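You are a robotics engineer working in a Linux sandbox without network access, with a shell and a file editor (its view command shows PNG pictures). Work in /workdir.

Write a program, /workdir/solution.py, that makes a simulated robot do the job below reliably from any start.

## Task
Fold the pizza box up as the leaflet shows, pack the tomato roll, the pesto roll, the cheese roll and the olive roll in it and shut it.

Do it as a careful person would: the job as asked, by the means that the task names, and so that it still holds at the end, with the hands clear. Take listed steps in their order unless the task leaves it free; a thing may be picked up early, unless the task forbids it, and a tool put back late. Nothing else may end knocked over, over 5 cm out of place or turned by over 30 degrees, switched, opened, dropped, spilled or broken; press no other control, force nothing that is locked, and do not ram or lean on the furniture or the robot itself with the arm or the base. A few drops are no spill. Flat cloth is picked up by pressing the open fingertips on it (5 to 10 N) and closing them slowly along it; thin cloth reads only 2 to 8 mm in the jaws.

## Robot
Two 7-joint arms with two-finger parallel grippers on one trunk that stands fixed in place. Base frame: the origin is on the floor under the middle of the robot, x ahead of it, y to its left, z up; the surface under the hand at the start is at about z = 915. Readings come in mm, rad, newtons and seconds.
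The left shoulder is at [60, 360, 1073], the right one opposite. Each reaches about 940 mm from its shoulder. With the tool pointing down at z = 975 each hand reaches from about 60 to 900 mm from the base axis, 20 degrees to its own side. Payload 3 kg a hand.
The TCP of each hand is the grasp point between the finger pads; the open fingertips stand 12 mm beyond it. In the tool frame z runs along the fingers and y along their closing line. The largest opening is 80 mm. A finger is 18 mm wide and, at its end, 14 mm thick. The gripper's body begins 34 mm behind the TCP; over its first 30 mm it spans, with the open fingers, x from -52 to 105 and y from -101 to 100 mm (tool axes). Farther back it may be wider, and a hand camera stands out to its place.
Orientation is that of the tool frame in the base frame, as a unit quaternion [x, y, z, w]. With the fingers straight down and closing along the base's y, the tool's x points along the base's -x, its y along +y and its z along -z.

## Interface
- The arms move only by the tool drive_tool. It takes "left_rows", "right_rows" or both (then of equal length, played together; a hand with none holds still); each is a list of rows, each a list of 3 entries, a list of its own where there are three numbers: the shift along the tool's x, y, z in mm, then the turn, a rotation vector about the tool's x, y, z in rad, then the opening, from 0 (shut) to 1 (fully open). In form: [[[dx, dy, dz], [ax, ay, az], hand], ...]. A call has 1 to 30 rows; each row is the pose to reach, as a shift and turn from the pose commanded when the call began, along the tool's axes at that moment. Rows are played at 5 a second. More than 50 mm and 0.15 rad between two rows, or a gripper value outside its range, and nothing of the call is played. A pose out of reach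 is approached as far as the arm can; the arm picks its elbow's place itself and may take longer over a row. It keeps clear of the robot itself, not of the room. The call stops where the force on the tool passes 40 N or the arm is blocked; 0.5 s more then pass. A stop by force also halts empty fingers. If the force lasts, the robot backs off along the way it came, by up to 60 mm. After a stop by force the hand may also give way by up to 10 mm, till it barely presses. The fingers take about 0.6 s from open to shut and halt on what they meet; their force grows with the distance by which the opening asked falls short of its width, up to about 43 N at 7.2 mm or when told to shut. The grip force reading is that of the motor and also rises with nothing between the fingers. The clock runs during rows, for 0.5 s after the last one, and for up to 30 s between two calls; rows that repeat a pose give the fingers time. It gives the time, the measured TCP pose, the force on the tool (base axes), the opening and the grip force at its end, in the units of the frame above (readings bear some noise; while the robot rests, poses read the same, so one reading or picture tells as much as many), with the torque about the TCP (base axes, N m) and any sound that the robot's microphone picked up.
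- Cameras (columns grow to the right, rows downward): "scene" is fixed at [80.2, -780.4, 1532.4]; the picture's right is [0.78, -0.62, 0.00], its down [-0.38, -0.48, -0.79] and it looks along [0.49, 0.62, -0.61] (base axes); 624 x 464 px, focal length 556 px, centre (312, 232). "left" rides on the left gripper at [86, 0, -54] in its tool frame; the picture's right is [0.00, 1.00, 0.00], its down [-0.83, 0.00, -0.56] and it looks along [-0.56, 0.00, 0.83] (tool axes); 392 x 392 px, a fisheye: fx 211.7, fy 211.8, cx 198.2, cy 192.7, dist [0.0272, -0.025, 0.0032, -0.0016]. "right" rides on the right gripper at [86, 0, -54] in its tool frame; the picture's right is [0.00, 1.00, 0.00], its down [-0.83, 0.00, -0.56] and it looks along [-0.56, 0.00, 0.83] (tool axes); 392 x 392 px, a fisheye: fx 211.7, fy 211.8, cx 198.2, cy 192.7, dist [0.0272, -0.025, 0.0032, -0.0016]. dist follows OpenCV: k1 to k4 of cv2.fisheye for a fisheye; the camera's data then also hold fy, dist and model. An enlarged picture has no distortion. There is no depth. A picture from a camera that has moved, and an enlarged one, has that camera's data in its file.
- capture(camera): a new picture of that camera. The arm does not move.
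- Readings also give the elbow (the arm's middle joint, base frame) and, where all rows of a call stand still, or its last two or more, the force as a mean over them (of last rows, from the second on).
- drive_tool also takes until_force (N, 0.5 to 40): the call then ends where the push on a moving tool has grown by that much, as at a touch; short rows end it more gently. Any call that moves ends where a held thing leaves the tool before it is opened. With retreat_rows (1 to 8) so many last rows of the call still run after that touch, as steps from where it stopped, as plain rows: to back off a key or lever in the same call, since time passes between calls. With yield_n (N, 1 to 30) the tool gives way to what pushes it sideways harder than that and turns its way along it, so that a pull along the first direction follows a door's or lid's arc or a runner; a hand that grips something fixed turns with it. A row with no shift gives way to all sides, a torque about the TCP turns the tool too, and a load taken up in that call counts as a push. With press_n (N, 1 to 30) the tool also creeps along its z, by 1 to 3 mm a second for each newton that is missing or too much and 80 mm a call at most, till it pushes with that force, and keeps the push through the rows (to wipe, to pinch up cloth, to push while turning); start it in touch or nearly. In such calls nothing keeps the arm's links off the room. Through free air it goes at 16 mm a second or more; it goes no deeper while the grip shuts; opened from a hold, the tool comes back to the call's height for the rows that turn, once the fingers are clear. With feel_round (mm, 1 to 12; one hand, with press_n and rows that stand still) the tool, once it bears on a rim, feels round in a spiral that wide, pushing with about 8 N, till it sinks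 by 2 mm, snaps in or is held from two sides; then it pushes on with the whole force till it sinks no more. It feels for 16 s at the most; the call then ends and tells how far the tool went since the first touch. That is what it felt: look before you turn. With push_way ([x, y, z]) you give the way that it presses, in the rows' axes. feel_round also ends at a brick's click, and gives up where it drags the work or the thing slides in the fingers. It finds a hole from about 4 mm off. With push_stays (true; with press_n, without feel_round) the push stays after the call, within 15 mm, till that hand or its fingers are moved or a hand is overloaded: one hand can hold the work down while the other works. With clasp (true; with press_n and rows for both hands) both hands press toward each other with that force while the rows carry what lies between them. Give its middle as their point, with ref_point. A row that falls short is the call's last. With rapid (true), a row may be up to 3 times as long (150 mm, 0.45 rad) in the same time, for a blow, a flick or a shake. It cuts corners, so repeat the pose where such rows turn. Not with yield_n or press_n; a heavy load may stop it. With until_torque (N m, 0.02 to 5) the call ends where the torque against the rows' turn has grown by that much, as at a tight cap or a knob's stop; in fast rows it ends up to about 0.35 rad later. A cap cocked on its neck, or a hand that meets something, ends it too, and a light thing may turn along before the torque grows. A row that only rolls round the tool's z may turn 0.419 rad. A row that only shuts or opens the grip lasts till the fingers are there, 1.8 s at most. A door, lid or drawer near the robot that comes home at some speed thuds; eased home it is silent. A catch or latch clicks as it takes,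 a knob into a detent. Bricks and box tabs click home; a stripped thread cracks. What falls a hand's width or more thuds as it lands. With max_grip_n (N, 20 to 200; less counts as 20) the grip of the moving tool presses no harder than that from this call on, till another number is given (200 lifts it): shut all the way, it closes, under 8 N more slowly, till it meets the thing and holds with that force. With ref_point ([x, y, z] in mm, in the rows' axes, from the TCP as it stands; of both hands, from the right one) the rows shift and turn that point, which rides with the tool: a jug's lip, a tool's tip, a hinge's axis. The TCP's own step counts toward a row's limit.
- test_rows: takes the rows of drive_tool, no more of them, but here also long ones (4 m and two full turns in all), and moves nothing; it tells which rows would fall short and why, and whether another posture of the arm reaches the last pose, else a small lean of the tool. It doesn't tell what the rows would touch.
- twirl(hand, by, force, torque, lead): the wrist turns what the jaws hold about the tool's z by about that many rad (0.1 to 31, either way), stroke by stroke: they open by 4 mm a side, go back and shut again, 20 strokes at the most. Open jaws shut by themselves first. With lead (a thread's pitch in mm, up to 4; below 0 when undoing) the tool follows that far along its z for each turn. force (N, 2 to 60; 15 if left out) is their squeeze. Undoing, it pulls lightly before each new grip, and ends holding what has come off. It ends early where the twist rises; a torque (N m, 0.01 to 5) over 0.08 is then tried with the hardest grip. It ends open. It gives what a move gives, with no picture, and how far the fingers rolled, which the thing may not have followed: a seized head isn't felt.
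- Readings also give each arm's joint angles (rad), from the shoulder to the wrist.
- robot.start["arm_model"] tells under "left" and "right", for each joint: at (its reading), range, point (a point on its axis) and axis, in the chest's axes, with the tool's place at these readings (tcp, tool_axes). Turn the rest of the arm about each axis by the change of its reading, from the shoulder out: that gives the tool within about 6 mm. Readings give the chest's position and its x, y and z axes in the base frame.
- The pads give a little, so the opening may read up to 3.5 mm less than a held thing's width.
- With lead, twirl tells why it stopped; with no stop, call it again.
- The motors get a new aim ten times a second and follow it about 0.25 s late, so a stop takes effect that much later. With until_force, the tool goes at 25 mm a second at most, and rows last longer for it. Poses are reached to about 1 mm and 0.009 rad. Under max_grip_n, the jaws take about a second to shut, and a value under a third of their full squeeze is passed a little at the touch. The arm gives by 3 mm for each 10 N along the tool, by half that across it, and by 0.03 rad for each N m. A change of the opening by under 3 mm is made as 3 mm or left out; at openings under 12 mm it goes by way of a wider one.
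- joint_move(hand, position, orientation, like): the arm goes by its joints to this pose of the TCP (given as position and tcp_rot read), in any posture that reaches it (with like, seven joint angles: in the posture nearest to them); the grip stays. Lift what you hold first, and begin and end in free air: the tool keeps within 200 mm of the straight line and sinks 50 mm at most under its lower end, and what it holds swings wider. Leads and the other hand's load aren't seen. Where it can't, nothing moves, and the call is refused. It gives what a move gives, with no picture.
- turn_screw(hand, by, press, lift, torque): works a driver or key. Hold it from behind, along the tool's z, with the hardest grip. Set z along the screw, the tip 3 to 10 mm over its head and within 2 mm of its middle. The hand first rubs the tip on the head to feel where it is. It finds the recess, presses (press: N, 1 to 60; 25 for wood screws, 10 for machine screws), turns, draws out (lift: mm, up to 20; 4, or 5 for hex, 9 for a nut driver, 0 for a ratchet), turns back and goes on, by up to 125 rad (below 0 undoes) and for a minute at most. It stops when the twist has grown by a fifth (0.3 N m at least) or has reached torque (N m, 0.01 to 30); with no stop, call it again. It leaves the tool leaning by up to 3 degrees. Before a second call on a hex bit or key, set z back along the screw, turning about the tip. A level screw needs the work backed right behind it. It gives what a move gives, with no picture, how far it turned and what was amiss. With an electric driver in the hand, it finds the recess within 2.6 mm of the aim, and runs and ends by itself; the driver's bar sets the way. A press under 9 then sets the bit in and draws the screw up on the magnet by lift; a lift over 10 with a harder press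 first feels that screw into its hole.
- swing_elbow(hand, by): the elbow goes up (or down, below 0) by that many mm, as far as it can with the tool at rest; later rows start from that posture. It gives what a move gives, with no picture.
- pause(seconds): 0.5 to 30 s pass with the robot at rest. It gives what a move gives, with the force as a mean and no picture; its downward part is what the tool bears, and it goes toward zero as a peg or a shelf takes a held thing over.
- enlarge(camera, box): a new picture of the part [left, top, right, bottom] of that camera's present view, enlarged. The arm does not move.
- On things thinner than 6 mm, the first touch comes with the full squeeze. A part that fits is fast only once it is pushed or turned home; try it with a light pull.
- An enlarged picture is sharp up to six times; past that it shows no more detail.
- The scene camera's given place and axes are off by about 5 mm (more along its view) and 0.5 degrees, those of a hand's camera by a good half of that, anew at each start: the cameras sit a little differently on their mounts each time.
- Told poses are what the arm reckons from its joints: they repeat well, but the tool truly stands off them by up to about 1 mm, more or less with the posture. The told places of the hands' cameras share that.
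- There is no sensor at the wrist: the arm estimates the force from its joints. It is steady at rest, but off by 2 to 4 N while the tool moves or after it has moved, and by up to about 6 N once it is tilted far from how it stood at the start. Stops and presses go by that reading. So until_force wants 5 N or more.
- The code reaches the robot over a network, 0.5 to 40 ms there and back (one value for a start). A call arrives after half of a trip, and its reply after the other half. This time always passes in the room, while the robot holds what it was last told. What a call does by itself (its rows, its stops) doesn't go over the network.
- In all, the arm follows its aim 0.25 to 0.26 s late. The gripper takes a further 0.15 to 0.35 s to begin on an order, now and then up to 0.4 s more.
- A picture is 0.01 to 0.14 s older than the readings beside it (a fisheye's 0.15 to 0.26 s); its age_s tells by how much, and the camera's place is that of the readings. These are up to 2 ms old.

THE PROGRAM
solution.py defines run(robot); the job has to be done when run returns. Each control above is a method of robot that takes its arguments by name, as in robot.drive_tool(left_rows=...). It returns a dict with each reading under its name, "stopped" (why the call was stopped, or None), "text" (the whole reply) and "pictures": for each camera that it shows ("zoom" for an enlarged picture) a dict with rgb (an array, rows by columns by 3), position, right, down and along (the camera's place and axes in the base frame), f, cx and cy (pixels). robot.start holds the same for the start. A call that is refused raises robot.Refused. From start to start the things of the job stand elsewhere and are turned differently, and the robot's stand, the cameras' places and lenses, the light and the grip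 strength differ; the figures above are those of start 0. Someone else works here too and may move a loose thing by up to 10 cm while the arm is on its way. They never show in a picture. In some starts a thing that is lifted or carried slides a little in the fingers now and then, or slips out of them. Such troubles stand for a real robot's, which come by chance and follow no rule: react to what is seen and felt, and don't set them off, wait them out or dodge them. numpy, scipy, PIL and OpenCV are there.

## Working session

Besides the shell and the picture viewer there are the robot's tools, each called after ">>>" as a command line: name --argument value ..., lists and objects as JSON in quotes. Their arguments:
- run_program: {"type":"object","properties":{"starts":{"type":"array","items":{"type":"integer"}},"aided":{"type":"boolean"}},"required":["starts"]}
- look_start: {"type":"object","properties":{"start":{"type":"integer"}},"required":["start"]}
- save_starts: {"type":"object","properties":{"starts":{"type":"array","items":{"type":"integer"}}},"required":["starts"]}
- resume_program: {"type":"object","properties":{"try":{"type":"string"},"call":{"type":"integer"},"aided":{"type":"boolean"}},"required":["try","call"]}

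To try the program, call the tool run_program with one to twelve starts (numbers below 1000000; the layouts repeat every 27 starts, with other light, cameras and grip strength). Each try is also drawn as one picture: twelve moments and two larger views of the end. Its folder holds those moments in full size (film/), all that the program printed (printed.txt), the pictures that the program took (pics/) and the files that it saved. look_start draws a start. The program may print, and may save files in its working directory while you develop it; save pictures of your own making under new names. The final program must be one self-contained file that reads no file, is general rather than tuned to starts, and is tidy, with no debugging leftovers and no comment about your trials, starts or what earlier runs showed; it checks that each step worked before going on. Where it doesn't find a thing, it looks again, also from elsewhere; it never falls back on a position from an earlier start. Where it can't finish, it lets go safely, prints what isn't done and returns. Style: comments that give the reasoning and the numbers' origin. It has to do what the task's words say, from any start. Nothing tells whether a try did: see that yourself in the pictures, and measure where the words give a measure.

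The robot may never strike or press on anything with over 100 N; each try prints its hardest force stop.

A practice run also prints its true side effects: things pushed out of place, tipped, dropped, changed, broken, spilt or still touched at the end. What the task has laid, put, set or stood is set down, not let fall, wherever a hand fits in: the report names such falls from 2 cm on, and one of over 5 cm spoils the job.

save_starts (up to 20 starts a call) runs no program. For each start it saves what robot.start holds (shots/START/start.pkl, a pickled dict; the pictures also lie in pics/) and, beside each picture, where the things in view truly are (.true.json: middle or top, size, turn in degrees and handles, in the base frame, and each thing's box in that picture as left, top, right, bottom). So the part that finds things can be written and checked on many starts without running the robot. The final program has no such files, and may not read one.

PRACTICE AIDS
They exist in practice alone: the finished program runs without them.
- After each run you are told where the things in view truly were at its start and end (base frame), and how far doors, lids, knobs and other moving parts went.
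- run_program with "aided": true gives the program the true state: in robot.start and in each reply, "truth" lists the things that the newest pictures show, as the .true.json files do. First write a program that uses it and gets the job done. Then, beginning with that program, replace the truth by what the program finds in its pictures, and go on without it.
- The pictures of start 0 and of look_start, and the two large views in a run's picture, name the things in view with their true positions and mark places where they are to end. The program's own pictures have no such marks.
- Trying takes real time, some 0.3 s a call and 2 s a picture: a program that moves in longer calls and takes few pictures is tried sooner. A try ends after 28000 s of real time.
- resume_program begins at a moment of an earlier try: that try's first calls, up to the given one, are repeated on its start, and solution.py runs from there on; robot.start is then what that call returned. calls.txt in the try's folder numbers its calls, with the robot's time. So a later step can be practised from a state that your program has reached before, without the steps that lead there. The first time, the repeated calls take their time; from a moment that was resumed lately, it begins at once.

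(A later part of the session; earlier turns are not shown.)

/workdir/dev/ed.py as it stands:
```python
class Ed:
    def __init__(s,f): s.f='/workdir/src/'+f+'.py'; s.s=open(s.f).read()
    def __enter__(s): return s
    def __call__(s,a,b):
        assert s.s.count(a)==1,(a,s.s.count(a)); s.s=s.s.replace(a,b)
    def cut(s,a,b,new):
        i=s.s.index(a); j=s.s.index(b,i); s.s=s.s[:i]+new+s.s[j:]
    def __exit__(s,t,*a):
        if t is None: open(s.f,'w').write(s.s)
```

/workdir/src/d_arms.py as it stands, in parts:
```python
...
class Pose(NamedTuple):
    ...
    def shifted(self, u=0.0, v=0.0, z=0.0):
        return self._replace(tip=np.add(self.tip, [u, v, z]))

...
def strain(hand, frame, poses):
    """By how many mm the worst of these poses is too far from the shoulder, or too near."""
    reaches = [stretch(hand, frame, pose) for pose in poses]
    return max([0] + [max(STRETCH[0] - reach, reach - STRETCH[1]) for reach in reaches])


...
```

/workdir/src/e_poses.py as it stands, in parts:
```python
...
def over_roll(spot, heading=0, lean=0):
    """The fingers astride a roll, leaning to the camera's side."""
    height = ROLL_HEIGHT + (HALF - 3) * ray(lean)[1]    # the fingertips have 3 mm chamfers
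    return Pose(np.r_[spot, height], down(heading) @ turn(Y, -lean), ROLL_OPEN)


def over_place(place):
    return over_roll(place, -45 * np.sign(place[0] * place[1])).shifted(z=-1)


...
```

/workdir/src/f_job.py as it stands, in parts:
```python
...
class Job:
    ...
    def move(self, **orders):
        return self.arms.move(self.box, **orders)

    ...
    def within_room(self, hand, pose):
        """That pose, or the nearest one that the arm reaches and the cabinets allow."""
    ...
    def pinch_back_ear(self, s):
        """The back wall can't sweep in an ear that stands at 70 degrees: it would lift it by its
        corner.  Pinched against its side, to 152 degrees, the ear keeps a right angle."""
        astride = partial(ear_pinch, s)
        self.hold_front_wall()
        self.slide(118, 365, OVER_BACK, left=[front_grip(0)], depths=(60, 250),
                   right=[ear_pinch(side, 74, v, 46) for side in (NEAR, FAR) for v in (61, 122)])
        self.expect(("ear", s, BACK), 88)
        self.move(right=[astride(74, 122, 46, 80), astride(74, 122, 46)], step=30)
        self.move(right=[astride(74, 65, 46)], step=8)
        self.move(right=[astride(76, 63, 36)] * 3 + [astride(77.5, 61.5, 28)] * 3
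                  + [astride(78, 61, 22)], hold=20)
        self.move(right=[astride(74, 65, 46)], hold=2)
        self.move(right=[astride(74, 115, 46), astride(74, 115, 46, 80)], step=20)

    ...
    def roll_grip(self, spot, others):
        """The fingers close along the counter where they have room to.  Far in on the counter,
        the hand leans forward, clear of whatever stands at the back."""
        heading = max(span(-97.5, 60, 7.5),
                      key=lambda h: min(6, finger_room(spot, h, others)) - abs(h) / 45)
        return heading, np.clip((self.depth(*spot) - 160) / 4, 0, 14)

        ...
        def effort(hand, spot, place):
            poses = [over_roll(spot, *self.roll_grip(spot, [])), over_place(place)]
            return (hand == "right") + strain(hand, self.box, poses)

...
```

```bash
cd /workdir && cat src/d_arms.py && grep -n "def over_roll" -A40 src/e_poses.py
```

```text
# ---------------------------------------------------------------------------------- arms

BEYOND = 12.0    # the fingertips end this far beyond the TCP
FINGER = 15.0    # a fingertip's thickness, pad and backing
HALF = 9.0       # half a fingertip's width
OPEN = 80.0
SHOULDERS = {"left": np.array([60, 360, 1073]), "right": np.array([60, -360, 1073])}
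CAMERA = np.array([86, 0, -54 - BEYOND])    # from the fingertips, in the tool's axes
# The wrist's centre lies 207 mm behind the TCP and 88 mm off the tool's axis (arm model).  The
# elbow is straight when it is 717 mm from the shoulder and folded shut at 200 mm.
STRETCH = (228, 700)
UPRIGHT = 580    # up to this far out from the shoulder, a raised hand's upper arm can be upright
# The robot's words for two stops: at a touch, and where jaws that held something close further.
TOUCHED, GAVE_WAY = "as much as was asked", "held thing left the tool"
SHORT = "hand can't reach its pose"


class Pose(NamedTuple):
    """A hand's pose: the point between its fingertips' ends, its axes and its opening in mm."""
    tip: np.ndarray
    axes: np.ndarray
    gap: float

    def shifted(self, u=0.0, v=0.0, z=0.0):
        return self._replace(tip=np.add(self.tip, [u, v, z]))

    def opened(self, gap):
        return self._replace(gap=gap)

    def turned(self, axis, degrees, about):
        rotation = turn(axis, degrees)
        return Pose(about + rotation @ np.subtract(self.tip, about), rotation @ self.axes, self.gap)


def down(heading=0.0):
    """Fingers straight down.  At heading 0 they close along v, with the camera on the u side."""
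    return turn(Z, heading) @ np.diag([1.0, -1.0, -1.0])


def stretch(hand, frame, pose):
    """Distance from the shoulder to the wrist's centre."""
    along = frame.axes @ pose.axes[:, 2]
    to_shoulder = SHOULDERS[hand] - frame.to_room(pose.tip) + (207 + BEYOND) * along
    axial = to_shoulder @ along
    return np.hypot(axial, np.linalg.norm(to_shoulder - axial * along) - 88)


def strain(hand, frame, poses):
    """By how many mm the worst of these poses is too far from the shoulder, or too near."""
    reaches = [stretch(hand, frame, pose) for pose in poses]
    return max([0] + [max(STRETCH[0] - reach, reach - STRETCH[1]) for reach in reaches])


class Arms:
    """Plays lists of poses, given in some frame, as the relative rows that drive_tool takes."""

    def __init__(self, robot):
        self.robot, self.reading = robot, robot.start
        self.aim = {hand: self.measured(hand, min(OPEN, self.width(hand))) for hand in SHOULDERS}
        self.clicks = 0    # how many the microphone has picked up

    def width(self, hand):
        return self.reading[hand + "_gripper_width"]

    def holds(self, hand):
        """Whether the fingers bear on something.  Empty, the grip force reads 0.3 N at most.  In a
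        light grip it scatters from 0 to 1.5 N, so it is read up to ten times."""
        return any(self.robot.pause(seconds=0.5)[hand + "_grip_force"] > 0.35 for _ in range(10))

    def measured(self, hand, gap):
        axes = Rotation.from_quat(self.reading[hand + "_tcp_rot"]).as_matrix()
        return Pose(self.reading[hand + "_position"] + BEYOND * axes[:, 2], axes, gap)

    def lag(self, hand):
        return self.measured(hand, 0).tip - self.aim[hand].tip

    def settle(self, hand):
        """A press shifts the robot's own aim; with the hand at rest in free air that shows."""
        if np.linalg.norm(self.lag(hand)) > 2:    # poses are reached to about 1 mm
            self.aim[hand] = self.aim[hand].shifted(*self.lag(hand))

    def pose(self, hand, frame):
        tip, axes, gap = self.aim[hand]
        return Pose(frame.from_room(tip), frame.axes.T @ axes, gap)

    def path(self, hand, frame, poses, step, swing):
        """Poses in the room, at most `step` mm and `swing` rad apart."""
        path = [self.aim[hand]]
        for pose in poses:
            start, end = path[-1], Pose(frame.to_room(pose.tip), frame.axes @ pose.axes, pose.gap)
            rotation = Rotation.from_matrix(start.axes.T @ end.axes).as_rotvec()
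            rows = max(np.linalg.norm(end.tip - start.tip) / step, np.linalg.norm(rotation) / swing)
            for part in span(0, 1, 1 / max(1, rows))[1:]:
                axes = start.axes @ Rotation.from_rotvec(part * rotation).as_matrix()
                path.append(Pose(start.tip + part * (end.tip - start.tip), axes, end.gap))
        return path[1:]

    def row(self, hand, pose):
        tip, axes, _ = self.aim[hand]
        shift = pose.tip - tip - BEYOND * (pose.axes[:, 2] - axes[:, 2])
        return [(axes.T @ shift).tolist(),
                Rotation.from_matrix(axes.T @ pose.axes).as_rotvec().tolist(),
                float(np.clip(pose.gap / OPEN, 0, 1))]

    def raise_elbow(self, hand):
        """Behind a level hand the arm tends to swing its elbow back, where the trunk then blocks
        it.  Once it is on top, it stays there."""
        self.reading = self.robot.swing_elbow(hand=hand, by=400)

    def is_wound(self, hand):
        """As the upper arm passes the upright, the joints before and after the shoulder's can
        wind up against each other.  The elbow then sticks out sideways, in the other arm's way."""
        return abs(self.reading[hand + "_joint angles"][2]) > 1

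    def unwind(self, hand):
        """With the upper arm upright, those two turn back and the hand hardly moves."""
        self.raise_elbow(hand)
        first, lean, third, *others = self.reading[hand + "_joint angles"]
        if self.is_wound(hand) and abs(lean) < 0.3:
            self.reading = self.robot.joint_move(
                hand=hand, position=self.reading[hand + "_position"],
                orientation=self.reading[hand + "_tcp_rot"], like=[first + third, 0, 0, *others])
            self.aim[hand] = self.measured(hand, self.aim[hand].gap)

    def falls_short(self, hand):
        """A pose just out of reach will do: the card and the arm give by as much."""
        skew = Rotation.from_matrix(self.aim[hand].axes.T @ self.measured(hand, 0).axes)
        return np.linalg.norm(self.lag(hand)) > 6 or skew.magnitude() > 0.06

    def move(self, frame, step=40, swing=0.13, hold=0, may_stop=None, **orders):
        """Take the `left` and `right` hands through their poses, then rest for `hold` rows.
        Other orders go to drive_tool.  Returns whether it stopped for the reason `may_stop`;
        any other stop is trouble."""
        paths = {hand: self.path(hand, frame, orders.pop(hand), step, swing)
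                 for hand in SHOULDERS if hand in orders}
        length = max(map(len, paths.values())) + hold
        for first in range(0, length, 30):
            rows = range(first, min(first + 30, length))
            parts = {hand: [path[min(i, len(path) - 1)] for i in rows]
                     for hand, path in paths.items()}
            self.reading = self.robot.drive_tool(
                **{hand + "_rows": [self.row(hand, pose) for pose in part]
                   for hand, part in parts.items()}, **orders)
            self.aim.update({hand: part[-1] for hand, part in parts.items()})
            self.clicks += self.reading["text"].count("click")
            stop = self.reading["stopped"]
            for hand in parts:
                if not stop and f"{hand} hand out of reach" in self.reading["text"]:
                    stop = self.falls_short(hand) and f"the {hand} {SHORT}"
                    self.aim[hand] = self.measured(hand, self.aim[hand].gap)
            if stop:
                self.aim = {hand: self.measured(hand, aim.gap) for hand, aim in self.aim.items()}
                if may_stop and may_stop in stop:
                    return True
                raise Trouble(stop)
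        return False
200:def over_roll(spot, heading=0, lean=0):
201-    """The fingers astride a roll, leaning to the camera's side."""
202-    height = ROLL_HEIGHT + (HALF - 3) * ray(lean)[1]    # the fingertips have 3 mm chamfers
203-    return Pose(np.r_[spot, height], down(heading) @ turn(Y, -lean), ROLL_OPEN)
204-
205-
206-def over_place(place):
207-    return over_roll(place, -45 * np.sign(place[0] * place[1])).shifted(z=-1)
208-
209-
210-def finger_room(spot, heading, others):
211-    """mm from the open fingers astride a roll to the nearest other roll or wall of the box."""
212-    points = np.array([spot + s * (ROLL_OPEN / 2 + depth) * ray(heading + 90) + side * ray(heading)
213-                       for s in (1, -1) for depth in span(0, FINGER, 5) for side in (-HALF, HALF)])
214-    to_walls = np.abs(np.abs(points).max(1) - SIDE - 1.5) - 4.5
215-    return min([to_walls.min()] + [np.linalg.norm(points - o, axis=1).min() - ROLL for o in others])
216-
217-
218-def is_packed(spot):
219-    """Whether a roll lies within the walls and leaves the other three places free."""
220-    return np.all(np.abs(spot) >= ROLL) and np.all(np.abs(spot) < SIDE - ROLL + 8)
```

```bash
cd /workdir && ls runs/087_start21/pics | grep png | tail -32 | tr '\n' ' ' && sed -n 325,356p runs/087_start21/calls.txt && cat dev/show.py && cat dev/mk.py
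```

```text
240_right.png 243_right.png 251_right.png 266_right.png 280_right.png 294_right.png 302_right.png 305_right.png 310_right.png 313_left.png 317_left.png 320_left.png 334_right.png 338_left.png 342_left.png 344_left.png 358_right.png 362_left.png 366_left.png 368_left.png 383_right.png 386_left.png 399_right.png 403_left.png 416_right.png 419_left.png 423_left.png 425_left.png 440_right.png 442_right.png 465_right.png 467_right.png 325 606.8 s drive_tool
326 608.0 s drive_tool
327 609.0 s pause
328 609.9 s drive_tool
329 610.9 s pause
330 615.4 s drive_tool
331 616.9 s drive_tool
332 618.5 s drive_tool
333 619.7 s drive_tool
334 623.0 s drive_tool
335 625.9 s drive_tool
336 625.9 s capture
337 629.1 s drive_tool
338 631.7 s drive_tool
339 631.7 s capture
340 633.9 s drive_tool
341 638.8 s drive_tool
342 640.5 s drive_tool
343 641.2 s drive_tool
344 641.9 s drive_tool
345 646.4 s drive_tool
346 647.7 s drive_tool
347 648.4 s drive_tool
348 649.1 s drive_tool
349 649.8 s drive_tool
350 650.5 s drive_tool
351 653.5 s drive_tool
352 653.5 s capture
353 656.5 s drive_tool
354 659.1 s drive_tool
355 659.1 s capture
356 661.3 s drive_tool
# show.py run:n ... : draw the saved fits
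exec(open('dev/tv.py').read())
ims=[]
for a in sys.argv[1:]:
    run,n=a.split(':'); v,fr,an,d=pk(glob.glob(f'runs/{run}')[0][5:],int(n))
    im=draw(v,Fit(fr,an,v.mount,0,0)); cv2.putText(im,a,(5,20),0,.6,(0,255,255),1); ims.append(im)
while len(ims)%2: ims.append(0*ims[0])
cv2.imwrite('pics/s.png',np.vstack([np.hstack(ims[i:i+2]) for i in range(0,len(ims),2)]))
# mk.py [clean] [from=RUNDIR:step] [until=step] [trace=a,b] : build solution.py
import sys,ast
s=''.join(open(f'/workdir/src/{f}.py').read().rstrip('\n')+'\n\n\n' for f in('a_model','b_vision','c_things','d_arms','e_poses','f_job')).rstrip('\n')+'\n'
if 'clean' not in sys.argv:
    s+=open('/workdir/dev/dbg.py').read()
    for a in sys.argv[1:]:
        k,v=a.split('=')
        if k=='from':
            d,st=v.replace('+',' ').split(':'); r=[x for x in map(ast.literal_eval,open(f'/workdir/runs/{d}/states.txt')) if st in x[1]][0]; s+=f'RESUME={r!r}\n'; print('resume',d,'call',r[0])
        if k=='until': s+=f'UNTIL={v.replace(chr(43),chr(32))!r}\n'
        if k=='trace': s+=f'TRACE={tuple(v.split(","))!r}\n'
        if k=='extra': s+=open(f'/workdir/dev/{v}.py').read()
        if k=='scene': s+=f'SCENE={v}\n'
open('/workdir/solution.py','w').write(s); compile(s,'solution.py','exec')
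```

```bash
cd /workdir && python3 - <<'E'
import glob,cv2,numpy as np,re
ims=[]
for s in range(17,27):
    fs=sorted(glob.glob(f'runs/087_start{s}/pics/*_right.png'))
    row=[]
    for f in (fs[-4],fs[-1]):
        im=cv2.imread(f)[40:300,66:326].copy(); cv2.putText(im,f'{s} {f.split("/")[-1][:3]}',(3,15),0,.5,(0,255,255),1); row.append(im)
    ims.append(np.vstack(row))
cv2.imwrite('pics/s.png',np.vstack([np.hstack(ims[:5]),np.hstack(ims[5:])]))
E
```

```text
(no output)
```

View /workdir/pics/s.png

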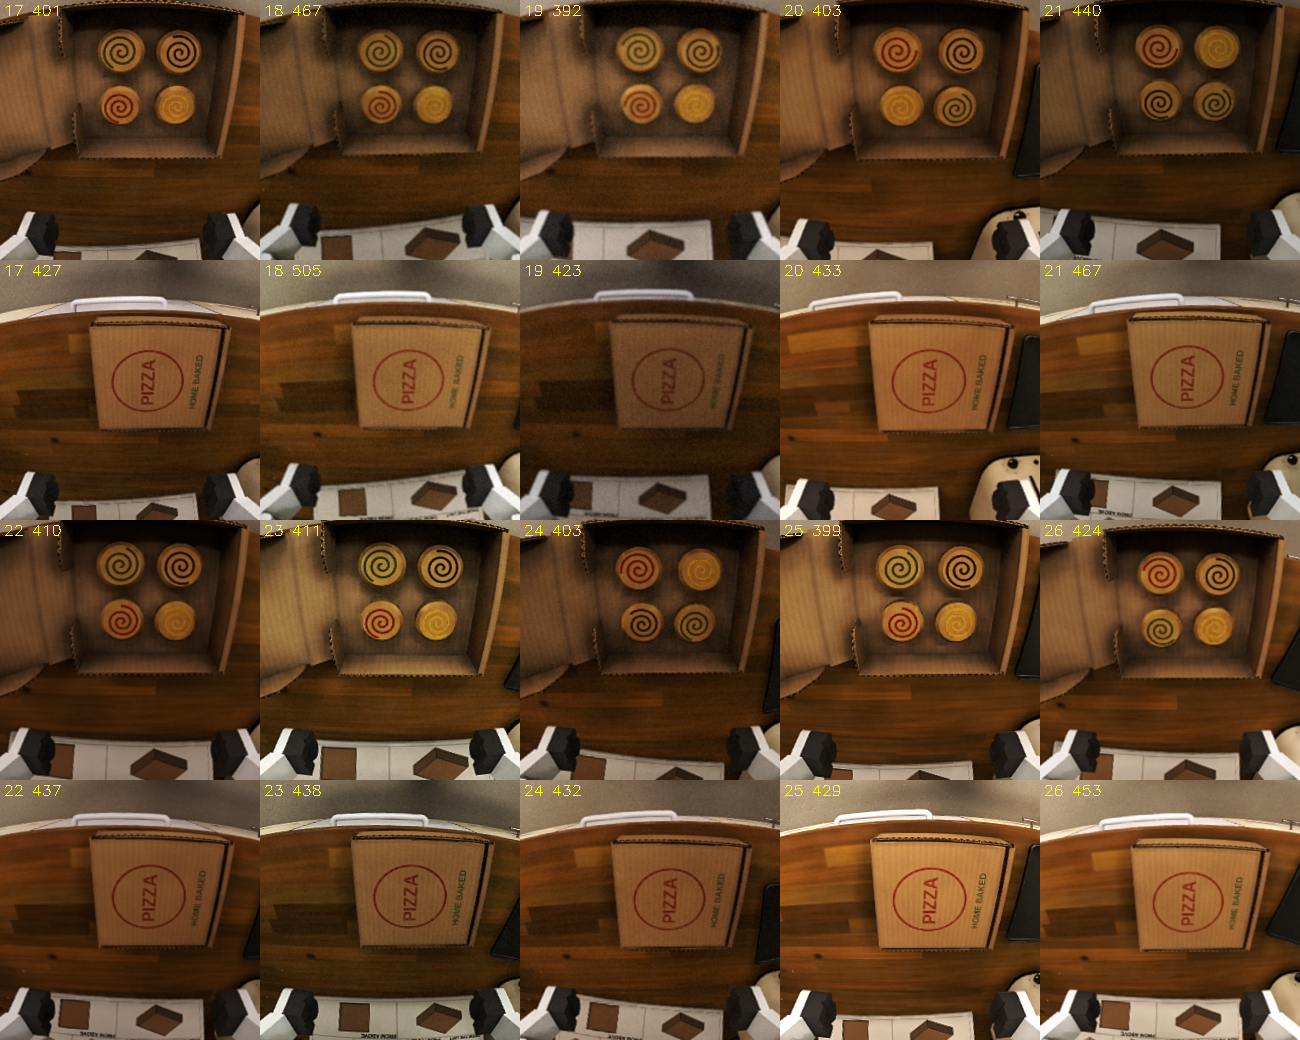

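```bash
cd /workdir && cat dev/dry2.py && cat dev/dbg.py
```

```text
# dry2.py [all] START[,dy] ... : kinematic dry run of the real program (vision stubbed)
import sys,os,json,traceback; sys.path.insert(0,'/workdir/dev'); from fake import *
XE={0:435,1:585,2:585,3:385,4:435,5:535,6:285,7:535,8:585,9:535,10:485,11:385,12:535,13:585}
src=''.join(open(f'/workdir/src/{f}.py').read().rstrip('\n')+'\n\n\n' for f in('a_model','b_vision','c_things','d_arms','e_poses','f_job'))
every='all' in sys.argv; LIM=float(os.environ.get('G',20))
for a in [a for a in sys.argv[1:] if a!='all']:
    n=int(a.split(',')[0]); dy=int(a.split(',')[1]) if ',' in a else 0; T={}
    for c in('scene','left','right'):
        for t in json.load(open(f'/workdir/shots/{n}/pics/000_{c}.true.json'))['things']: T[t['name']]=t
    b=T['pizza box']; B=(b['centre'][0],b['centre'][1]+dy,b['yaw']); rolls=np.array([T[k+' roll']['centre'][:2] for k in('tomato','pesto','cheese','olive')])+[0,dy]; xe=XE[n]
    G={}; exec(src,G); f=Fake(n,B,xe); J=G['Job']; Fr=G['Frame']; tinedge=rolls[:,1].min()-60; print('start',a,B,xe)
    def survey(s): s.box=Fr(*B); s.counter=Fr(xe,B[1],180); [s.locate('right',*v) for v in[(70,30,280,-10),(0,170,280,80),(90,130,280,0)]]
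    J.survey=survey
    def fit(s,*a,**k): s.unsure={}; return True
    J.fit=fit; G['View']=lambda *a: None
    J.calibrate=lambda s,h,vs: [s.locate(h,*v) for v in vs]
    G['free_run']=lambda v,c,st,w: c.from_room([xe,tinedge if w<0 else tinedge-640,915])[1]
    def bte(s):
        s.locate(*G['OVER_BLANK'])
        if abs(s.overhang()-10)>1: s.drag_blank(30,0); s.box=Fr(xe+76.5,B[1],180); s.locate(*G['OVER_BLANK'])
    J.bring_to_edge=bte
    def grasp(s,h,p,t): s.move(**{h:[p.opened(0)]},hold=3); s.arms.clicks+=2
    J.grasp=grasp; J.seat_tabs=lambda s: s.move(left=[G['front_grip'](0,4),G['front_grip'](32,80)]); G['Arms'].width=lambda s,h: min(80,s.aim[h].gap if hasattr(s,'aim') else 80); G['Arms'].holds=lambda s,h: True
    R=[np.r_[p,915] for p in rolls]
    G['find_rolls']=lambda v,fr,ar,reach: [G['Roll'](fr.from_room(p)[:2],np.array(h)) for p,h in zip(R,G['FILLINGS'].values()) if np.abs(fr.from_room(p)[:2]-ar).max()<reach]
    cr=J.carry_roll
    def carry(s,h,src_,tg):
        cr(s,h,src_,tg); i=np.argmin([np.linalg.norm(s.box.from_room(p)[:2]-src_.tip[:2]) for p in R]); R[i]=s.box.to_room(tg.tip*[1,1,0])
        st=[round(G['stretch'](h,s.box,p)) for p in(src_,tg)]
        if h=='right' or max(st)>700: print('   roll',i,h,tg.tip[:2],st)
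    J.carry_roll=carry
    dt=f.drive_tool
    def dt2(**k):
        r=dt(**k); g,err,lim,low=f.res; st=[x for x in traceback.extract_stack() if x.name not in('move','look','locate','dt2','rest','stands')][-1]
        ss={h:G['stretch'](h,Fr(0,0,0),job.arms.pose(h,Fr(0,0,0))) for h in('left','right')}
        if every or g[0]<LIM or max(err.values())>1 or min(low.values())<5 or min(ss.values())<222: print('  ',cur[:22],st.name,f.rep,f'stretch {min(ss.values()):.0f}' if min(ss.values())<222 else '',where(f,job.box) if os.environ.get('W') else '')
        return r
    f.drive_tool=dt2; sl=J.slide; moves=[]
    def sl2(s,*a,**k):
        b=s.box; sl(s,*a,**k)
        if b is not s.box: moves.append(f'{cur.split()[-2][:4]}{cur.split()[-1][:4]}:{s.box.x-xe:.0f},{s.box.y:.0f}')
    J.slide=sl2; job=J(f)
    for cur,act,chk in job.steps():
        act(); job.level=None
        assert not chk or chk(),cur
    print('   t',round(f.t),*moves)


# ===== development harness (not part of the program) =====
import pickle, base64, traceback
np.set_printoptions(precision=1, suppress=True, linewidth=200)
_log = open('log.txt', 'w')
def L(*a):
    _log.write(' '.join(str(x) for x in a) + '\n'); _log.flush()
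def _tn(name):
    if isinstance(name, str):
        return 'pizza box ' + {'front': 'front wall', 'top': 'wall top', 'inner': 'inner wall', 'back': 'back wall', 'lid': 'lid', 'flap': 'lid flap'}[name]
    side = 'right' if name[1] == 1 else 'left'
    return f'pizza box {side} ' + ('side' if name[0] == 'side' else 'lid wing' if name[0] == 'wing' else ('back' if name[2] == 1 else 'front') + ' ear')
class Spy:
    def __init__(s, r, n=0):
        s.r = r; s.n = n; s.start = r.start; s.Refused = r.Refused; s.T = {}; s.t = r.start.get('t', 0)
    def __getattr__(s, k):
        def call(**a):
            s.n += 1
            r = getattr(s.r, k)(**a)
            s.t = r.get('t', s.t); s.last = r
            if r.get('truth') and r.get('pictures'): s.T = {t['name']: t for t in r['truth']}
            return r
        return call
    def angles(s):
        sh = lambda n: n[10:].replace('right ', 'N').replace('left ', 'F').replace('lid ', '').replace('front ear', 'fe').replace('back ear', 'be').replace(' wall', '').replace('wall ', '')
        return ' '.join(f"{sh(n)}={t['now']:.0f}" for n, t in sorted(s.T.items()) if 'now' in t and n.startswith('pizza') and abs(t['now']) > .5)
def _err(job, fr=None):
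    b = job.robot.T.get('pizza box'); fr = fr or job.box
    if not b: return ''
    d = fr.from_room([*b['centre'][:2], TABLE])
    return f"true-est u {d[0]:.1f} v {d[1]:.1f} yaw {wrap(b['yaw'] - fr.yaw):.1f} tilt {b['tilt']}"
def _wrap(cls, name, after):
    f = getattr(cls, name)
    def g(s, *a, **k):
        r = f(s, *a, **k); after(s, r, *a, **k); return r
    setattr(cls, name, g)
_fits = []
_fit_box = fit_box
def fit_box(*a, **k):
    f = _fit_box(*a, **k); _fits.append(f); return f
_jfit = Job.fit
def _fit(s, view, anywhere=False):
    _fits.clear(); free = list(s.unsure); other = dict(s.unsure); before = (tuple(s.box), dict(s.angles)); r = _jfit(s, view, anywhere)
    f = next((f for f in _fits if f.frame is s.box), None) or max(_fits, key=lambda f: f.share)
    pickle.dump(dict(lens=dict(view.lens), white=view.white, mount=view.mount.copy(), frame=tuple(f.frame), angles=dict(f.angles), free=free, other=other, before=before, T=s.robot.T), open(f'v{s.robot.n}.pkl', 'wb'))
    sh = lambda k: k if isinstance(k, str) else k[0] + ''.join('+' if x > 0 else '-' for x in k[1:])
    L(f"  #{s.robot.n} fit {'ok' if r else 'BAD'} {np.array(f.frame)} share {f.share:.2f} doubt {f.doubt:.1f}", *[f"{sh(k)}:{(s.angles if r else f.angles)[k]:.0f}/{s.robot.T.get(_tn(k), {}).get('now', '')}" for k in free], _err(s, f.frame), '|', s.robot.angles())
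    return r
Job.fit = _fit
_wrap(Job, 'calibrate', lambda s, r, h, v: L('  calib', h, s.cameras[h].mount, f'share {_fits[-1].share:.2f}', _err(s)))
_wrap(Job, 'measure_room', lambda s, r: L('  room', *[s.counter.to_room([0, s.room[w], 0])[1].round() for w in (FRONT, BACK)], 'counter', np.array(s.counter)))
_wrap(Job, 'slide', lambda s, r, *a, **k: L('  at', np.array(s.box), 'depth', -s.counter.from_room([s.box.x, s.box.y, TABLE])[0].round()))
_wrap(Job, 'count_packed', lambda s, r: L('  packed', np.array(s.packed).tolist(), 'astray', np.array(s.astray).tolist()))
_wrap(Job, 'loose_rolls', lambda s, r: L('  loose', np.round(r).tolist(), 'true', [s.box.from_room(s.robot.T[k + ' roll']['centre']).round().tolist() for k in FILLINGS if k + ' roll' in s.robot.T]))
_print = print
def print(*a):
    L('!!', *a); _print(' '.join(map(str, a))[:170])
_mv = Arms.move; _jl = open('joints.txt', 'w')
def _move(s, frame, **k):
    hs = [h for h in SHOULDERS if h in k]; aim = {h: k[h][-1] for h in hs}
    who = [f for f in traceback.extract_stack() if f.name not in ('move', '_move')][-1]
    try: return _mv(s, frame, **k)
    finally:
        r = s.reading; o = []
        for h in hs:
            m = frame.from_room(s.measured(h, 0).tip)
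            o.append(f"{h[0].upper()} {m} e {m - aim[h].tip} F {frame.axes.T @ r[h + '_ft_force']} w {r[h + '_gripper_width']} g {r[h + '_grip_force']}")
        x = [l for l in r['text'].split('\n') if l.startswith('heard') or 'reach' in l]
        L(f"    {'M' if x else 'm'}{s.robot.n} {who.name}:{who.lineno} t{r['t']:.0f}", *o, ('STOP ' + r['stopped'][:110]) if r['stopped'] else '', x or '')
        _jl.write(f"{s.robot.n} {who.name}:{who.lineno} " + ' '.join(f"{h[0].upper()} q {np.array(r[h + '_joint angles'])} el {np.round(r[h + '_elbow']).astype(int)}" for h in SHOULDERS) + '\n'); _jl.flush()
        if TRACE and who.name in TRACE:
            s.robot.capture(camera='scene'); L('      >', s.robot.angles())
Arms.move = _move
TRACE = (); RESUME = None; UNTIL = None; SCENE = False
_att = Job.attempt; _steps = Job.steps; _init = Job.__init__; _sf = open('states.txt', 'w')
class _Until(Exception): pass
def _attempt(job, title, action, check):
    st = {k: (tuple(v) if isinstance(v, Frame) else v) for k, v in job.__dict__.items() if k in ('box', 'counter', 'angles', 'unsure', 'room', 'holder', 'packed', 'astray')}
    st['cameras'] = {h: tuple(c) for h, c in job.cameras.items()}
    st['aim'] = {h: tuple(p) for h, p in job.arms.aim.items()}; st['clicks'] = job.arms.clicks
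    st['start'] = {k: v for k, v in job.robot.start.items() if k.endswith(('_position', '_tcp_rot', 'angles'))}
    _sf.write(repr((job.robot.n, title, base64.b64encode(pickle.dumps(st)).decode())) + '\n'); _sf.flush()
    if UNTIL and UNTIL in title: raise _Until
    L(f'== {title} call {job.robot.n} t {job.robot.t:.0f}')
    _att(job, title, action, check)
    if SCENE: job.robot.capture(camera='scene'); L('  end', job.robot.angles(), _err(job))
def _jsteps(job):
    st = _steps(job)
    return st[[s[0] for s in st].index(RESUME[1]):] if RESUME else st
def _jinit(job, robot):
    _init(job, robot)
    if RESUME:
        st = pickle.loads(base64.b64decode(RESUME[2])); robot.start.update(st.pop('start'))
        job.arms.reading = robot.last; job.arms.aim = {h: Pose(*p) for h, p in st.pop('aim').items()}; job.arms.clicks = st.pop('clicks')
        job.__dict__.update(st); job.unsure = {k: job.angles[k] for k in job.unsure}; job.cameras = {h: Camera(*c) for h, c in job.cameras.items()}; job.box = Frame(*job.box); job.counter = job.counter and Frame(*job.counter)
Job.attempt = _attempt; Job.steps = _jsteps; Job.__init__ = _jinit
_run = run; _spy = []
def run(robot):
    spy = Spy(robot, RESUME[0] if RESUME else 0); _spy[:] = [spy]
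    if RESUME:
        spy.start = dict(spy.pause(seconds=0.5)); spy.start['pictures'] = {h: {'rgb': np.zeros((392, 392, 3))} for h in SHOULDERS}
    try: _run(spy)
    except _Until: pass
    except Exception as e:
        print('CRASH', repr(e)[:120], [f'{f.name}:{f.lineno}' for f in traceback.extract_tb(e.__traceback__)][-4:]); L(traceback.format_exc())
    spy.capture(camera='scene'); L('  end t', spy.t, spy.angles())
_fr = find_rolls
def find_rolls(view, frame, around, reach):
    r = _fr(view, frame, around, reach)
    if reach == 90: L('  near rolls', np.round([x.spot - around for x in r]).tolist(), 'true', [np.round(frame.from_room(t['centre'])[:2] - around, 1).tolist() for n, t in _spy[0].T.items() if n.endswith(' roll') and np.abs(frame.from_room(t['centre'])[:2] - around).max() < 20])
    return r
```

>>> save_starts --starts '[14,15,16,17,18,19,20,21,22,23,24,25,26]'

```text
shots/14: start.pkl, pics/000_scene.true.json, pics/000_right.true.json, pics/000_left.true.json
shots/15: start.pkl, pics/000_scene.true.json, pics/000_right.true.json, pics/000_left.true.json
shots/16: start.pkl, pics/000_scene.true.json, pics/000_right.true.json, pics/000_left.true.json
shots/17: start.pkl, pics/000_scene.true.json, pics/000_right.true.json, pics/000_left.true.json
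shots/18: start.pkl, pics/000_scene.true.json, pics/000_right.true.json, pics/000_left.true.json
shots/19: start.pkl, pics/000_scene.true.json, pics/000_right.true.json, pics/000_left.true.json
shots/20: start.pkl, pics/000_scene.true.json, pics/000_right.true.json, pics/000_left.true.json
shots/21: start.pkl, pics/000_scene.true.json, pics/000_right.true.json, pics/000_left.true.json
shots/22: start.pkl, pics/000_scene.true.json, pics/000_right.true.json, pics/000_left.true.json
shots/23: start.pkl, pics/000_scene.true.json, pics/000_right.true.json, pics/000_left.true.json
shots/24: start.pkl, pics/000_scene.true.json, pics/000_right.true.json, pics/000_left.true.json
shots/25: start.pkl, pics/000_scene.true.json, pics/000_right.true.json, pics/000_left.true.json
shots/26: start.pkl, pics/000_scene.true.json, pics/000_right.true.json, pics/000_left.true.json
```

```bash
cd /workdir && cat dev/fake.py | head -90; nproc
```

```text
# kinematic stand-in for the robot: reach, joint limits and clearances, no physics
import numpy as np,pickle,sys
from scipy.spatial.transform import Rotation as Rot
DH=[(0,.333,0),(0,0,-90),(0,.316,90),(.0825,0,90),(-.0825,.384,-90),(0,0,90),(.088,0,90)]
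LO=np.array([-2.862,-1.728,-2.862,-3.037,-2.862,.017,-2.862]); HI=np.array([2.862,1.728,2.862,-.105,2.862,3.717,2.862])
SP={1:[(0,-.08,0,.055),(0,-.03,0,.06),(0,0,-.12,.06),(0,0,-.17,.06),(0,0,-.25,.07)],2:[(0,0,.03,.055),(0,0,.08,.055),(0,-.12,0,.055),(0,-.17,0,.055)],
3:[(0,0,-.06,.05),(0,0,-.1,.06),(.08,.06,0,.052),(.08,.02,0,.052)],4:[(0,0,.02,.052),(0,0,.06,.052),(-.08,.095,0,.055),(-.08,.06,0,.052)],
5:[(0,.03,0,.05),(0,.082,0,.05),(0,0,-.22,.055),(0,.03,-.17,.055),(0,.05,-.12,.048),(0,.06,-.06,.048)],
6:[(0,0,0,.05),(.04,.015,0,.05),(.085,.035,0,.05),(.085,-.02,0,.05)],7:[(0,0,.07,.046),(.02,.04,.08,.025),(.04,.02,.08,.025),(.04,.06,.085,.02),(.06,.04,.085,.02)]}
HS=[(0,y,z,r) for y in(-78,-45,-15,15,45,78) for z,r in((-57,24),(-80,26))]+[(86,0,-60,20),(60,0,-70,16),(0,0,0,14),(0,0,-20,20)]
def Tm(a,d,al,q):
    ca,sa=np.cos(np.radians(al)),np.sin(np.radians(al)); c,s=np.cos(q),np.sin(q)
    return np.array([[c,-s,0,a*1000],[s*ca,c*ca,-sa,-sa*d*1000],[s*sa,c*sa,ca,ca*d*1000],[0,0,0,1]])
class Arm:
    def __init__(s,h,j):
        s.h=h; s.g=1 if h=='right' else -1; s.B=np.eye(4); s.B[:3,3]=[60,-360*s.g,740]
        s.q=np.array([s.g*j[0],j[1],s.g*j[2],-j[3],s.g*j[4],np.pi-j[5],s.g*(j[6]+np.pi/4)])
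        s.E=np.eye(4); s.E[2,3]=207; s.E[:3,:3]=Rot.from_rotvec([0,0,np.pi-s.g*np.pi/4]).as_matrix()
    def fk(s,q):
        T=s.B; L=[]
        for (a,d,al),x in zip(DH,q): T=T@Tm(a,d,al,x); L.append(T)
        return L,T@s.E
    def ik(s,p,R):
        q=s.q.copy()
        for i in range(60):
            L,T=s.fk(q); e=np.r_[(p-T[:3,3])/300,Rot.from_matrix(R@T[:3,:3].T).as_rotvec()]
            if i>4 and np.linalg.norm(e)<3e-4: break
            O=np.array([l[:3,3] for l in L]); Z=np.array([l[:3,2] for l in L])
            J=np.r_[np.cross(Z,T[:3,3]-O).T/300,Z.T]
            x=(2*q-LO-HI)/(HI-LO)
            if q[3]>-.48 and (np.linalg.pinv(J)@e)[3]>0: J[:,3]=0
            W=np.diag(np.where(abs(x)>.985,.02,1)); Ji=W@J.T@np.linalg.inv(J@W@J.T+(2e-4+.05*(e@e)*(i>8))*np.eye(6))
            dq=Ji@e
            if i<5:
                y=np.cross([0,0,1.],O[4]-O[1]); y/=np.linalg.norm(y); g=np.r_[np.cross(Z[:3],O[3]-O[:3])@y/300,0,0,0,0]
                n=-.25*x**15-.6*g*((O[3]-O[1])@y/300); n[2]-=.1*q[2]
                dq=dq+(np.eye(7)-Ji@J)@n
            dq*=min(1,.2/max(1e-9,abs(dq).max())); q=np.clip(q+dq,LO,HI); q[3]=min(q[3],-.47)
        L,T=s.fk(q); e=np.linalg.norm(p-T[:3,3])+300*np.linalg.norm(Rot.from_matrix(R@T[:3,:3].T).as_rotvec())
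        if e<25: s.q=q
        return e
    def spheres(s):
        L,T=s.fk(s.q); o=[]
        for k,v in SP.items():
            v=np.array(v)*1000; o.append(np.c_[v[:,:3]@L[k-1][:3,:3].T+L[k-1][:3,3],v[:,3],np.full(len(v),k)])
        v=np.array(HS,float); o.append(np.c_[v[:,:3]@T[:3,:3].T+T[:3,3],v[:,3],np.full(len(v),8)])
        return np.vstack(o)
class Refused(Exception): pass
class Fake:
    fake=True; Refused=Refused
    def __init__(s,start=0,box=None,xe=435,say=True):
        st=pickle.load(open(f'/workdir/shots/{start}/start.pkl','rb')); s.A={h:Arm(h,st[h+'_joint angles']) for h in('left','right')}
        s.w={'left':80,'right':80}; s.t=0; s.box=box; s.xe=xe; s.cmd={h:a.fk(a.q)[1] for h,a in s.A.items()}; s.pics=st['pictures']; s.start=s.reply(); s.rep=''
    def reply(s):
        r={'stopped':None,'text':'','t':round(s.t,1),'pictures':s.pics,'truth':[{'name':'pizza box','centre':[s.box[0],s.box[1],916],'yaw':s.box[2],'tilt':0}]}
        for h,a in s.A.items():
            T=s.cmd[h]; r.update({h+'_position':T[:3,3].tolist(),h+'_tcp_rot':Rot.from_matrix(T[:3,:3]).as_quat().tolist(),h+'_ft_force':[0,0,0],h+'_torque':[0,0,0],h+'_gripper_width':s.w[h],h+'_grip_force':0,h+'_joint angles':a.q.tolist(),h+'_elbow':a.fk(a.q)[0][3][:3,3].tolist()})
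        return r
    def capture(s,**k): return s.reply()
    enlarge=pause=swing_elbow=capture
    def gap(s):
        a,b=s.A['left'].spheres(),s.A['right'].spheres(); D=np.linalg.norm(a[:,None,:3]-b[None,:,:3],axis=2)-a[:,None,3]-b[None,:,3]
        i,j=np.unravel_index(D.argmin(),D.shape); return D[i,j],int(a[i,4]),int(b[j,4])
    def drive_tool(s,left_rows=None,right_rows=None,**k):
        rows={h:r for h,r in(('left',left_rows),('right',right_rows)) if r}; c0=dict(s.cmd); g=(999,0,0); err={h:0 for h in rows}; lim={h:(9,0) for h in rows}; low={h:999 for h in rows}
        for i in range(len(next(iter(rows.values())))):
            for h,r in rows.items():
                D=np.eye(4); D[:3,3]=r[i][0]; D[:3,:3]=Rot.from_rotvec(r[i][1]).as_matrix(); T=c0[h]@D
                assert np.linalg.norm(T[:3,3]-s.cmd[h][:3,3])<50.01, 'row too long'
                s.cmd[h]=T; s.w[h]=max(2.6,80*r[i][2]); a=s.A[h]
                err[h]=max(err[h],a.ik(T[:3,3],T[:3,:3])); m=np.minimum(a.q-LO,HI-a.q); m[3]=min(m[3],-.47-a.q[3]); lim[h]=min(lim[h],(m.min(),m.argmin()+1))
                P=a.spheres(); P=P[(P[:,4]>2)&((P[:,4]<8)|(P[:,3]>20))]; dx=np.maximum(0,s.xe-P[:,0]); low[h]=min(low[h],(np.hypot(dx,np.maximum(0,P[:,2]-915))-P[:,3]).min())
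            g=min(g,s.gap()); s.t+=.2
        s.t+=.5; s.res=(g,err,lim,low)
        s.rep=f'gap {g[0]:.0f} L{g[1]}R{g[2]} '+' '.join(f"{h[0]}: "+(f'ERR {err[h]:.0f} ' if err[h]>1 else '')+f'lim {lim[h][0]:.2f} j{lim[h][1]} low {low[h]:.0f}' for h in rows)
        return s.reply()
def where(f,fr):
    a,b=f.A['left'].spheres(),f.A['right'].spheres(); D=np.linalg.norm(a[:,None,:3]-b[None,:,:3],axis=2)-a[:,None,3]-b[None,:,3]
    i,j=np.unravel_index(D.argmin(),D.shape); return f"L{fr.from_room(a[i,:3]).round()} R{fr.from_room(b[j,:3]).round()} qL {f.A['left'].q.round(1)} qR {f.A['right'].q.round(1)}"
2
```

```bash
cd /workdir && sed -i 's/12:535,13:585}/12:535,13:585,14:535,15:535,16:535,17:485,18:485,19:485,20:585,21:535,22:535,23:485,24:585,25:485,26:585}/' dev/dry2.py && python3 - <<'E'
exec(open('/workdir/dev/ed.py').read())
with Ed('f_job') as e:
    e('''        def effort(hand, spot, place):
            poses = [over_roll(spot, *self.roll_grip(spot, [])), over_place(place)]
            return (hand == "right") + strain(hand, self.box, poses)
''','''        def effort(hand, spot, place):    # the right arm has to cross the open lid, so it is second
            poses = [over_roll(spot, *self.roll_grip(spot, [])), over_place(place)]
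            return 4 * (hand == "right") + strain(hand, self.box, poses)
''')
    e('''        self.move(**{hand: [over_roll(spot, heading, lean).shifted(z=170)]})
''','''        self.move(**{hand: [self.within_room(hand, over_roll(spot, heading, lean).shifted(z=170))]})
''')
E
(G=15 timeout 560 python3 dev/dry2.py 14 15 16 17 18 19 20 > /tmp/d1.txt 2>&1 &) ; G=15 timeout 560 python3 dev/dry2.py 21 22 23 24 25 26 > /tmp/d2.txt 2>&1; sleep 20; cat /tmp/d1.txt /tmp/d2.txt | cut -c1-200
```

```text
start 14 (672.0, -149.0, 152.0) 535
   t 594 farside:76,-103 fronear:50,-103 backear:90,-103 backwall:60,12 nearwing:90,12
start 15 (666.0, -5.0, -174.0) 535
   start the far side come_level gap 221 L8R5 l: ERR 10 lim 0.00 j6 low 134  
   start the far side start_far_side gap 91 L7R5 l: ERR 15 lim 0.00 j2 low 79  
   t 593 farside:49,-13 backear:90,-13 backwall:60,72 nearwing:90,72
start 16 (767.0, -223.0, 155.0) 535
   t 594 farside:76,-198 fronear:50,-198 backear:90,-198 backwall:80,-83 nearwing:90,-83
start 17 (723.0, -224.0, 175.0) 485
   t 592 farside:76,-160 fronear:50,-160 backear:90,-160 backwall:90,-45
start 18 (713.0, -111.0, -166.0) 485
   t 589 fronear:50,-108 backear:90,-109 backwall:90,-24
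start 19 (682.0, -88.0, -178.0) 485
   t 590 fronear:50,-87 backear:90,-87 backwall:90,5
start 20 (752.0, -278.0, 180.0) 585
   square the far back ea pinch_back_ear gap 15 L6R5 r: lim 1.07 j4 low 56  
   square the far back ea pinch_back_ear gap 13 L6R5 r: lim 1.06 j4 low 56  
   square the far back ea pinch_back_ear gap 15 L6R5 r: lim 1.08 j4 low 56  
   roll 2 right [-33.  33.] [674, 568]
   t 606 farside:76,-251 fronear:50,-251 backear:90,-251 wallover:80,-243 backear:90,-243 backwall:60,-136 nearwing:90,-136 boxdown:60,-121
start 21 (703.0, -195.0, 174.0) 535
   t 597 fronear:50,-199 backear:90,-199 backwall:90,-137 boxdown:70,-137
start 22 (672.0, -189.0, -166.0) 535
   t 591 fronear:50,-192 backear:90,-192 backwall:80,-85 nearwing:90,-85
start 23 (648.0, -166.0, -170.0) 485
   t 588 fronear:50,-165 backear:90,-165 backwall:90,-103
start 24 (708.0, -196.0, -175.0) 585
   t 601 fronear:50,-195 backear:90,-195 backwall:60,-95 nearwing:90,-95 boxdown:60,-88
start 25 (607.0, -256.0, -170.0) 485
   square the far back ea pinch_back_ear gap 13 L6R5 r: lim 1.03 j4 low 56  
   square the far back ea pinch_back_ear gap 11 L6R5 r: lim 1.04 j4 low 56  
   square the far back ea pinch_back_ear gap 13 L6R5 r: lim 1.03 j4 low 56  
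   t 596 fronear:50,-255 backear:90,-255 backwall:90,-201 boxdown:70,-186
start 26 (722.0, -220.0, -160.0) 585
   square the far back ea pinch_back_ear gap 14 L6R5 r: lim 1.05 j4 low 56  
   roll 1 right [-33.  33.] [669, 563]
   t 600 fronear:50,-220 backear:90,-220 backwall:60,-151 nearwing:90,-151 boxdown:60,-136
```

```bash
cd /workdir && cp src/f_job.py /tmp/f_job.keep && sed -i 's/self.slide(118, 365, OVER_BACK, left/self.slide(118, 480, OVER_BACK, left/' src/f_job.py && (G=30 timeout 560 python3 dev/dry2.py 20 25 26 8 > /tmp/d1.txt 2>&1 &) ; G=30 timeout 560 python3 dev/dry2.py 6 15 3 11 > /tmp/d2.txt 2>&1; sleep 15; cat /tmp/d1.txt /tmp/d2.txt | grep -E "^start|pinch_back|^   t" | cut -c1-200; cp /tmp/f_job.keep src/f_job.py
```

```text
start 20 (752.0, -278.0, 180.0) 585
   square the far back ea pinch_back_ear gap 24 L6R5 r: lim 1.02 j4 low 56  
   square the far back ea pinch_back_ear gap 21 L6R5 r: lim 1.00 j4 low 56  
   square the far back ea pinch_back_ear gap 24 L6R5 r: lim 1.02 j4 low 56  
   t 606 farside:76,-251 fronear:50,-251 backear:90,-251 wallover:80,-243 backear:90,-136 backwall:60,-136 nearwing:90,-136 boxdown:60,-121
start 25 (607.0, -256.0, -170.0) 485
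   square the far back ea pinch_back_ear gap 17 L6R5 r: lim 1.03 j4 low 56  
   square the far back ea pinch_back_ear gap 15 L6R5 r: lim 1.05 j4 low 56  
   square the far back ea pinch_back_ear gap 17 L6R5 r: lim 1.04 j4 low 56  
   t 598 fronear:50,-255 backear:90,-255 backear:90,-201 boxdown:70,-186
start 26 (722.0, -220.0, -160.0) 585
   square the far back ea pinch_back_ear gap 22 L6R5 r: lim 1.04 j4 low 56  
   square the far back ea pinch_back_ear gap 20 L6R5 r: lim 1.01 j4 low 56  
   square the far back ea pinch_back_ear gap 22 L6R5 r: lim 1.04 j4 low 56  
   t 603 fronear:50,-220 backear:90,-220 backear:90,-151 backwall:60,-151 nearwing:90,-151 boxdown:60,-136
start 8 (728.0, -338.0, -165.0) 585
   square the far back ea pinch_back_ear gap 15 L6R5 r: lim 1.07 j4 low 56  
   square the far back ea pinch_back_ear gap 13 L6R5 r: lim 1.06 j4 low 56  
   square the far back ea pinch_back_ear gap 15 L6R5 r: lim 1.08 j4 low 56  
   square the far back ea pinch_back_ear gap 29 L6R5 r: lim 1.01 j4 low 56  
   t 606 fronear:50,-334 backear:70,-312 wallover:70,-256 backear:90,-243 backwall:60,-243 nearwing:90,-243 boxdown:60,-235
start 6 (534.0, -223.0, 176.0) 285
   square the far back ea pinch_back_ear gap 29 L6R5 r: lim 0.64 j4 low 56  
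   t 605 farside:76,-205 fronear:50,-205 backear:240,-205 wallover:210,-205 backear:150,-90 backwall:110,-90 nearwing:250,-90 theflap:90,-90
start 15 (666.0, -5.0, -174.0) 535
   t 596 farside:49,-13 backear:90,-13 backear:90,72 backwall:60,72 nearwing:90,72
start 3 (621.0, -218.0, -170.0) 385
   square the far back ea pinch_back_ear gap 24 L6R5 r: lim 0.68 j4 low 56  
   square the far back ea pinch_back_ear gap 21 L6R5 r: lim 0.72 j4 low 56  
   square the far back ea pinch_back_ear gap 23 L6R5 r: lim 0.71 j4 low 56  
   t 598 fronear:50,-216 backear:140,-216 wallover:110,-215 backear:90,-139 nearwing:150,-139 theflap:90,-139
start 11 (604.0, -180.0, -166.0) 385
   t 602 farside:76,-136 fronear:50,-136 backear:120,-136 wallover:100,-128 backear:90,-21 nearwing:130,-21 theflap:90,-21
```

```bash
cd /workdir && cat src/c_things.py && sed -n 190,200p src/e_poses.py
```

```text
def find_counter(view, around):
    """The counter's front edge near a place, as a frame on it whose u points out over the
    drop; None unless it shows along 25 cm.  Wood has little blue; floor and doors are grey."""
    cell, best = 2.0, (125, None)
    us, vs = np.arange(-150, 420, cell), np.arange(-450, 450, cell)
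    for yaw in span(172, 188, 0.5):
        line = Frame(around.x, around.y, yaw)
        rgb, seen = view.from_above(line, us, vs, 0.0)
        grey = np.clip((view.hue(rgb)[..., 1] + 0.8) / 0.5, 0, 1)
        rise = ((grey[4:] - grey[:-4]) * (seen[4:] & seen[:-4])).sum(1)
        rise = np.convolve(rise, [0.25, 0.5, 0.25], "same")
        if rise.max() > best[0]:
            best = (rise.max(), line.moved(us[rise.argmax() + 2], 0))
    return best[1]


def free_run(view, counter, start, way):
    """How far along the counter's edge, from v = start, the 23 cm behind that edge are bare
    wood: the v of the first thing in the way, or of the end of what the view shows."""
    vs = start + way * np.arange(0, 260, 4.0)
    rgb, seen = view.from_above(counter, np.arange(-230, -14, 4.0), vs, 0.0)
    foreign = (view.hue(cv2.blur(rgb, (3, 3)))[..., 1] > -0.42) & seen
    blocked = cv2.erode(foreign.astype(np.uint8), np.ones((3, 3))).any(0) | (seen.mean(0) < 0.5)
    return vs[blocked.argmax() if blocked.any() else -1] - 4 * way


# Hue of each roll's top, filling and dough together, in the order that the task lists them.
FILLINGS = {"tomato": (-0.55, -0.80), "pesto": (-0.30, -0.88),
            "cheese": (-0.37, -1.15), "olive": (-0.39, -0.77)}
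ROLL = 26.0    # a roll's radius; it is 20 mm high


class Roll(NamedTuple):
    spot: np.ndarray
    hue: np.ndarray


def find_rolls(view, frame, around, reach):
    """The rolls within `reach` of a spot (u, v), the plainest first.  Dough has nearly the colour
    of the wood, so a roll is told by its filling: a spiral of 7.7 mm pitch.  Its correlation with
    the picture's fine pattern is about 0.6 on a roll and at most 0.3 anywhere else."""
    grid = np.arange(-reach - 17, reach + 18.0)
    rgb, seen = view.from_above(frame.moved(*around), grid, grid, 23.5)    # the tops' height
    yellow = np.log(np.maximum(rgb @ np.float32([1, 1, -1]), 0) + 20)    # shows the cheese best
    pattern = cv2.GaussianBlur(yellow, (0, 0), 1.3) - cv2.GaussianBlur(yellow, (0, 0), 2)
    x, y = np.mgrid[-17:18, -17:18]
    disc, phase = np.hypot(x, y) < 17, 2 * np.pi * np.hypot(x, y) / 7.7 - np.arctan2(y, x)

    def mean(image, weight=1):
        return cv2.filter2D(np.float32(image), -1, np.float32(weight * disc / disc.sum()))

    match = np.hypot(mean(pattern, np.cos(phase)), mean(pattern, np.sin(phase)))
    hue, rolls = view.hue(mean(rgb)), []
    odd = np.min([np.linalg.norm(hue - known, axis=-1) for known in FILLINGS.values()], axis=0)
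    match *= (odd < 0.25) * (mean(seen) > 0.99) / np.sqrt(np.abs(mean(pattern ** 2)) + 1e-5)
    while match.max() > 0.36:
        i, j = np.unravel_index(match.argmax(), match.shape)
        rolls.append(Roll(np.add(around, [grid[i], grid[j]]), hue[i, j]))
        match[np.hypot(*np.meshgrid(grid - grid[i], grid - grid[j], indexing="ij")) < 44] = 0
    return rolls
    """The fingers astride a back ear and its side, leaning away from the other wrist."""
    return Pose([s * u, v, z], down(90 - 17.5 * s) @ turn(Y, -10), gap)


# A roll on each of these leaves 14 mm to the next and 25 mm to the walls: room for fingers
# that stand on the box's diagonal.
PLACES = 33.0 * np.array([(FAR, BACK), (NEAR, BACK), (FAR, FRONT), (NEAR, FRONT)])
ROLL_OPEN, ROLL_HEIGHT = 66, 12    # the fingertips are then 2 mm above the tin's rim


def over_roll(spot, heading=0, lean=0):
```

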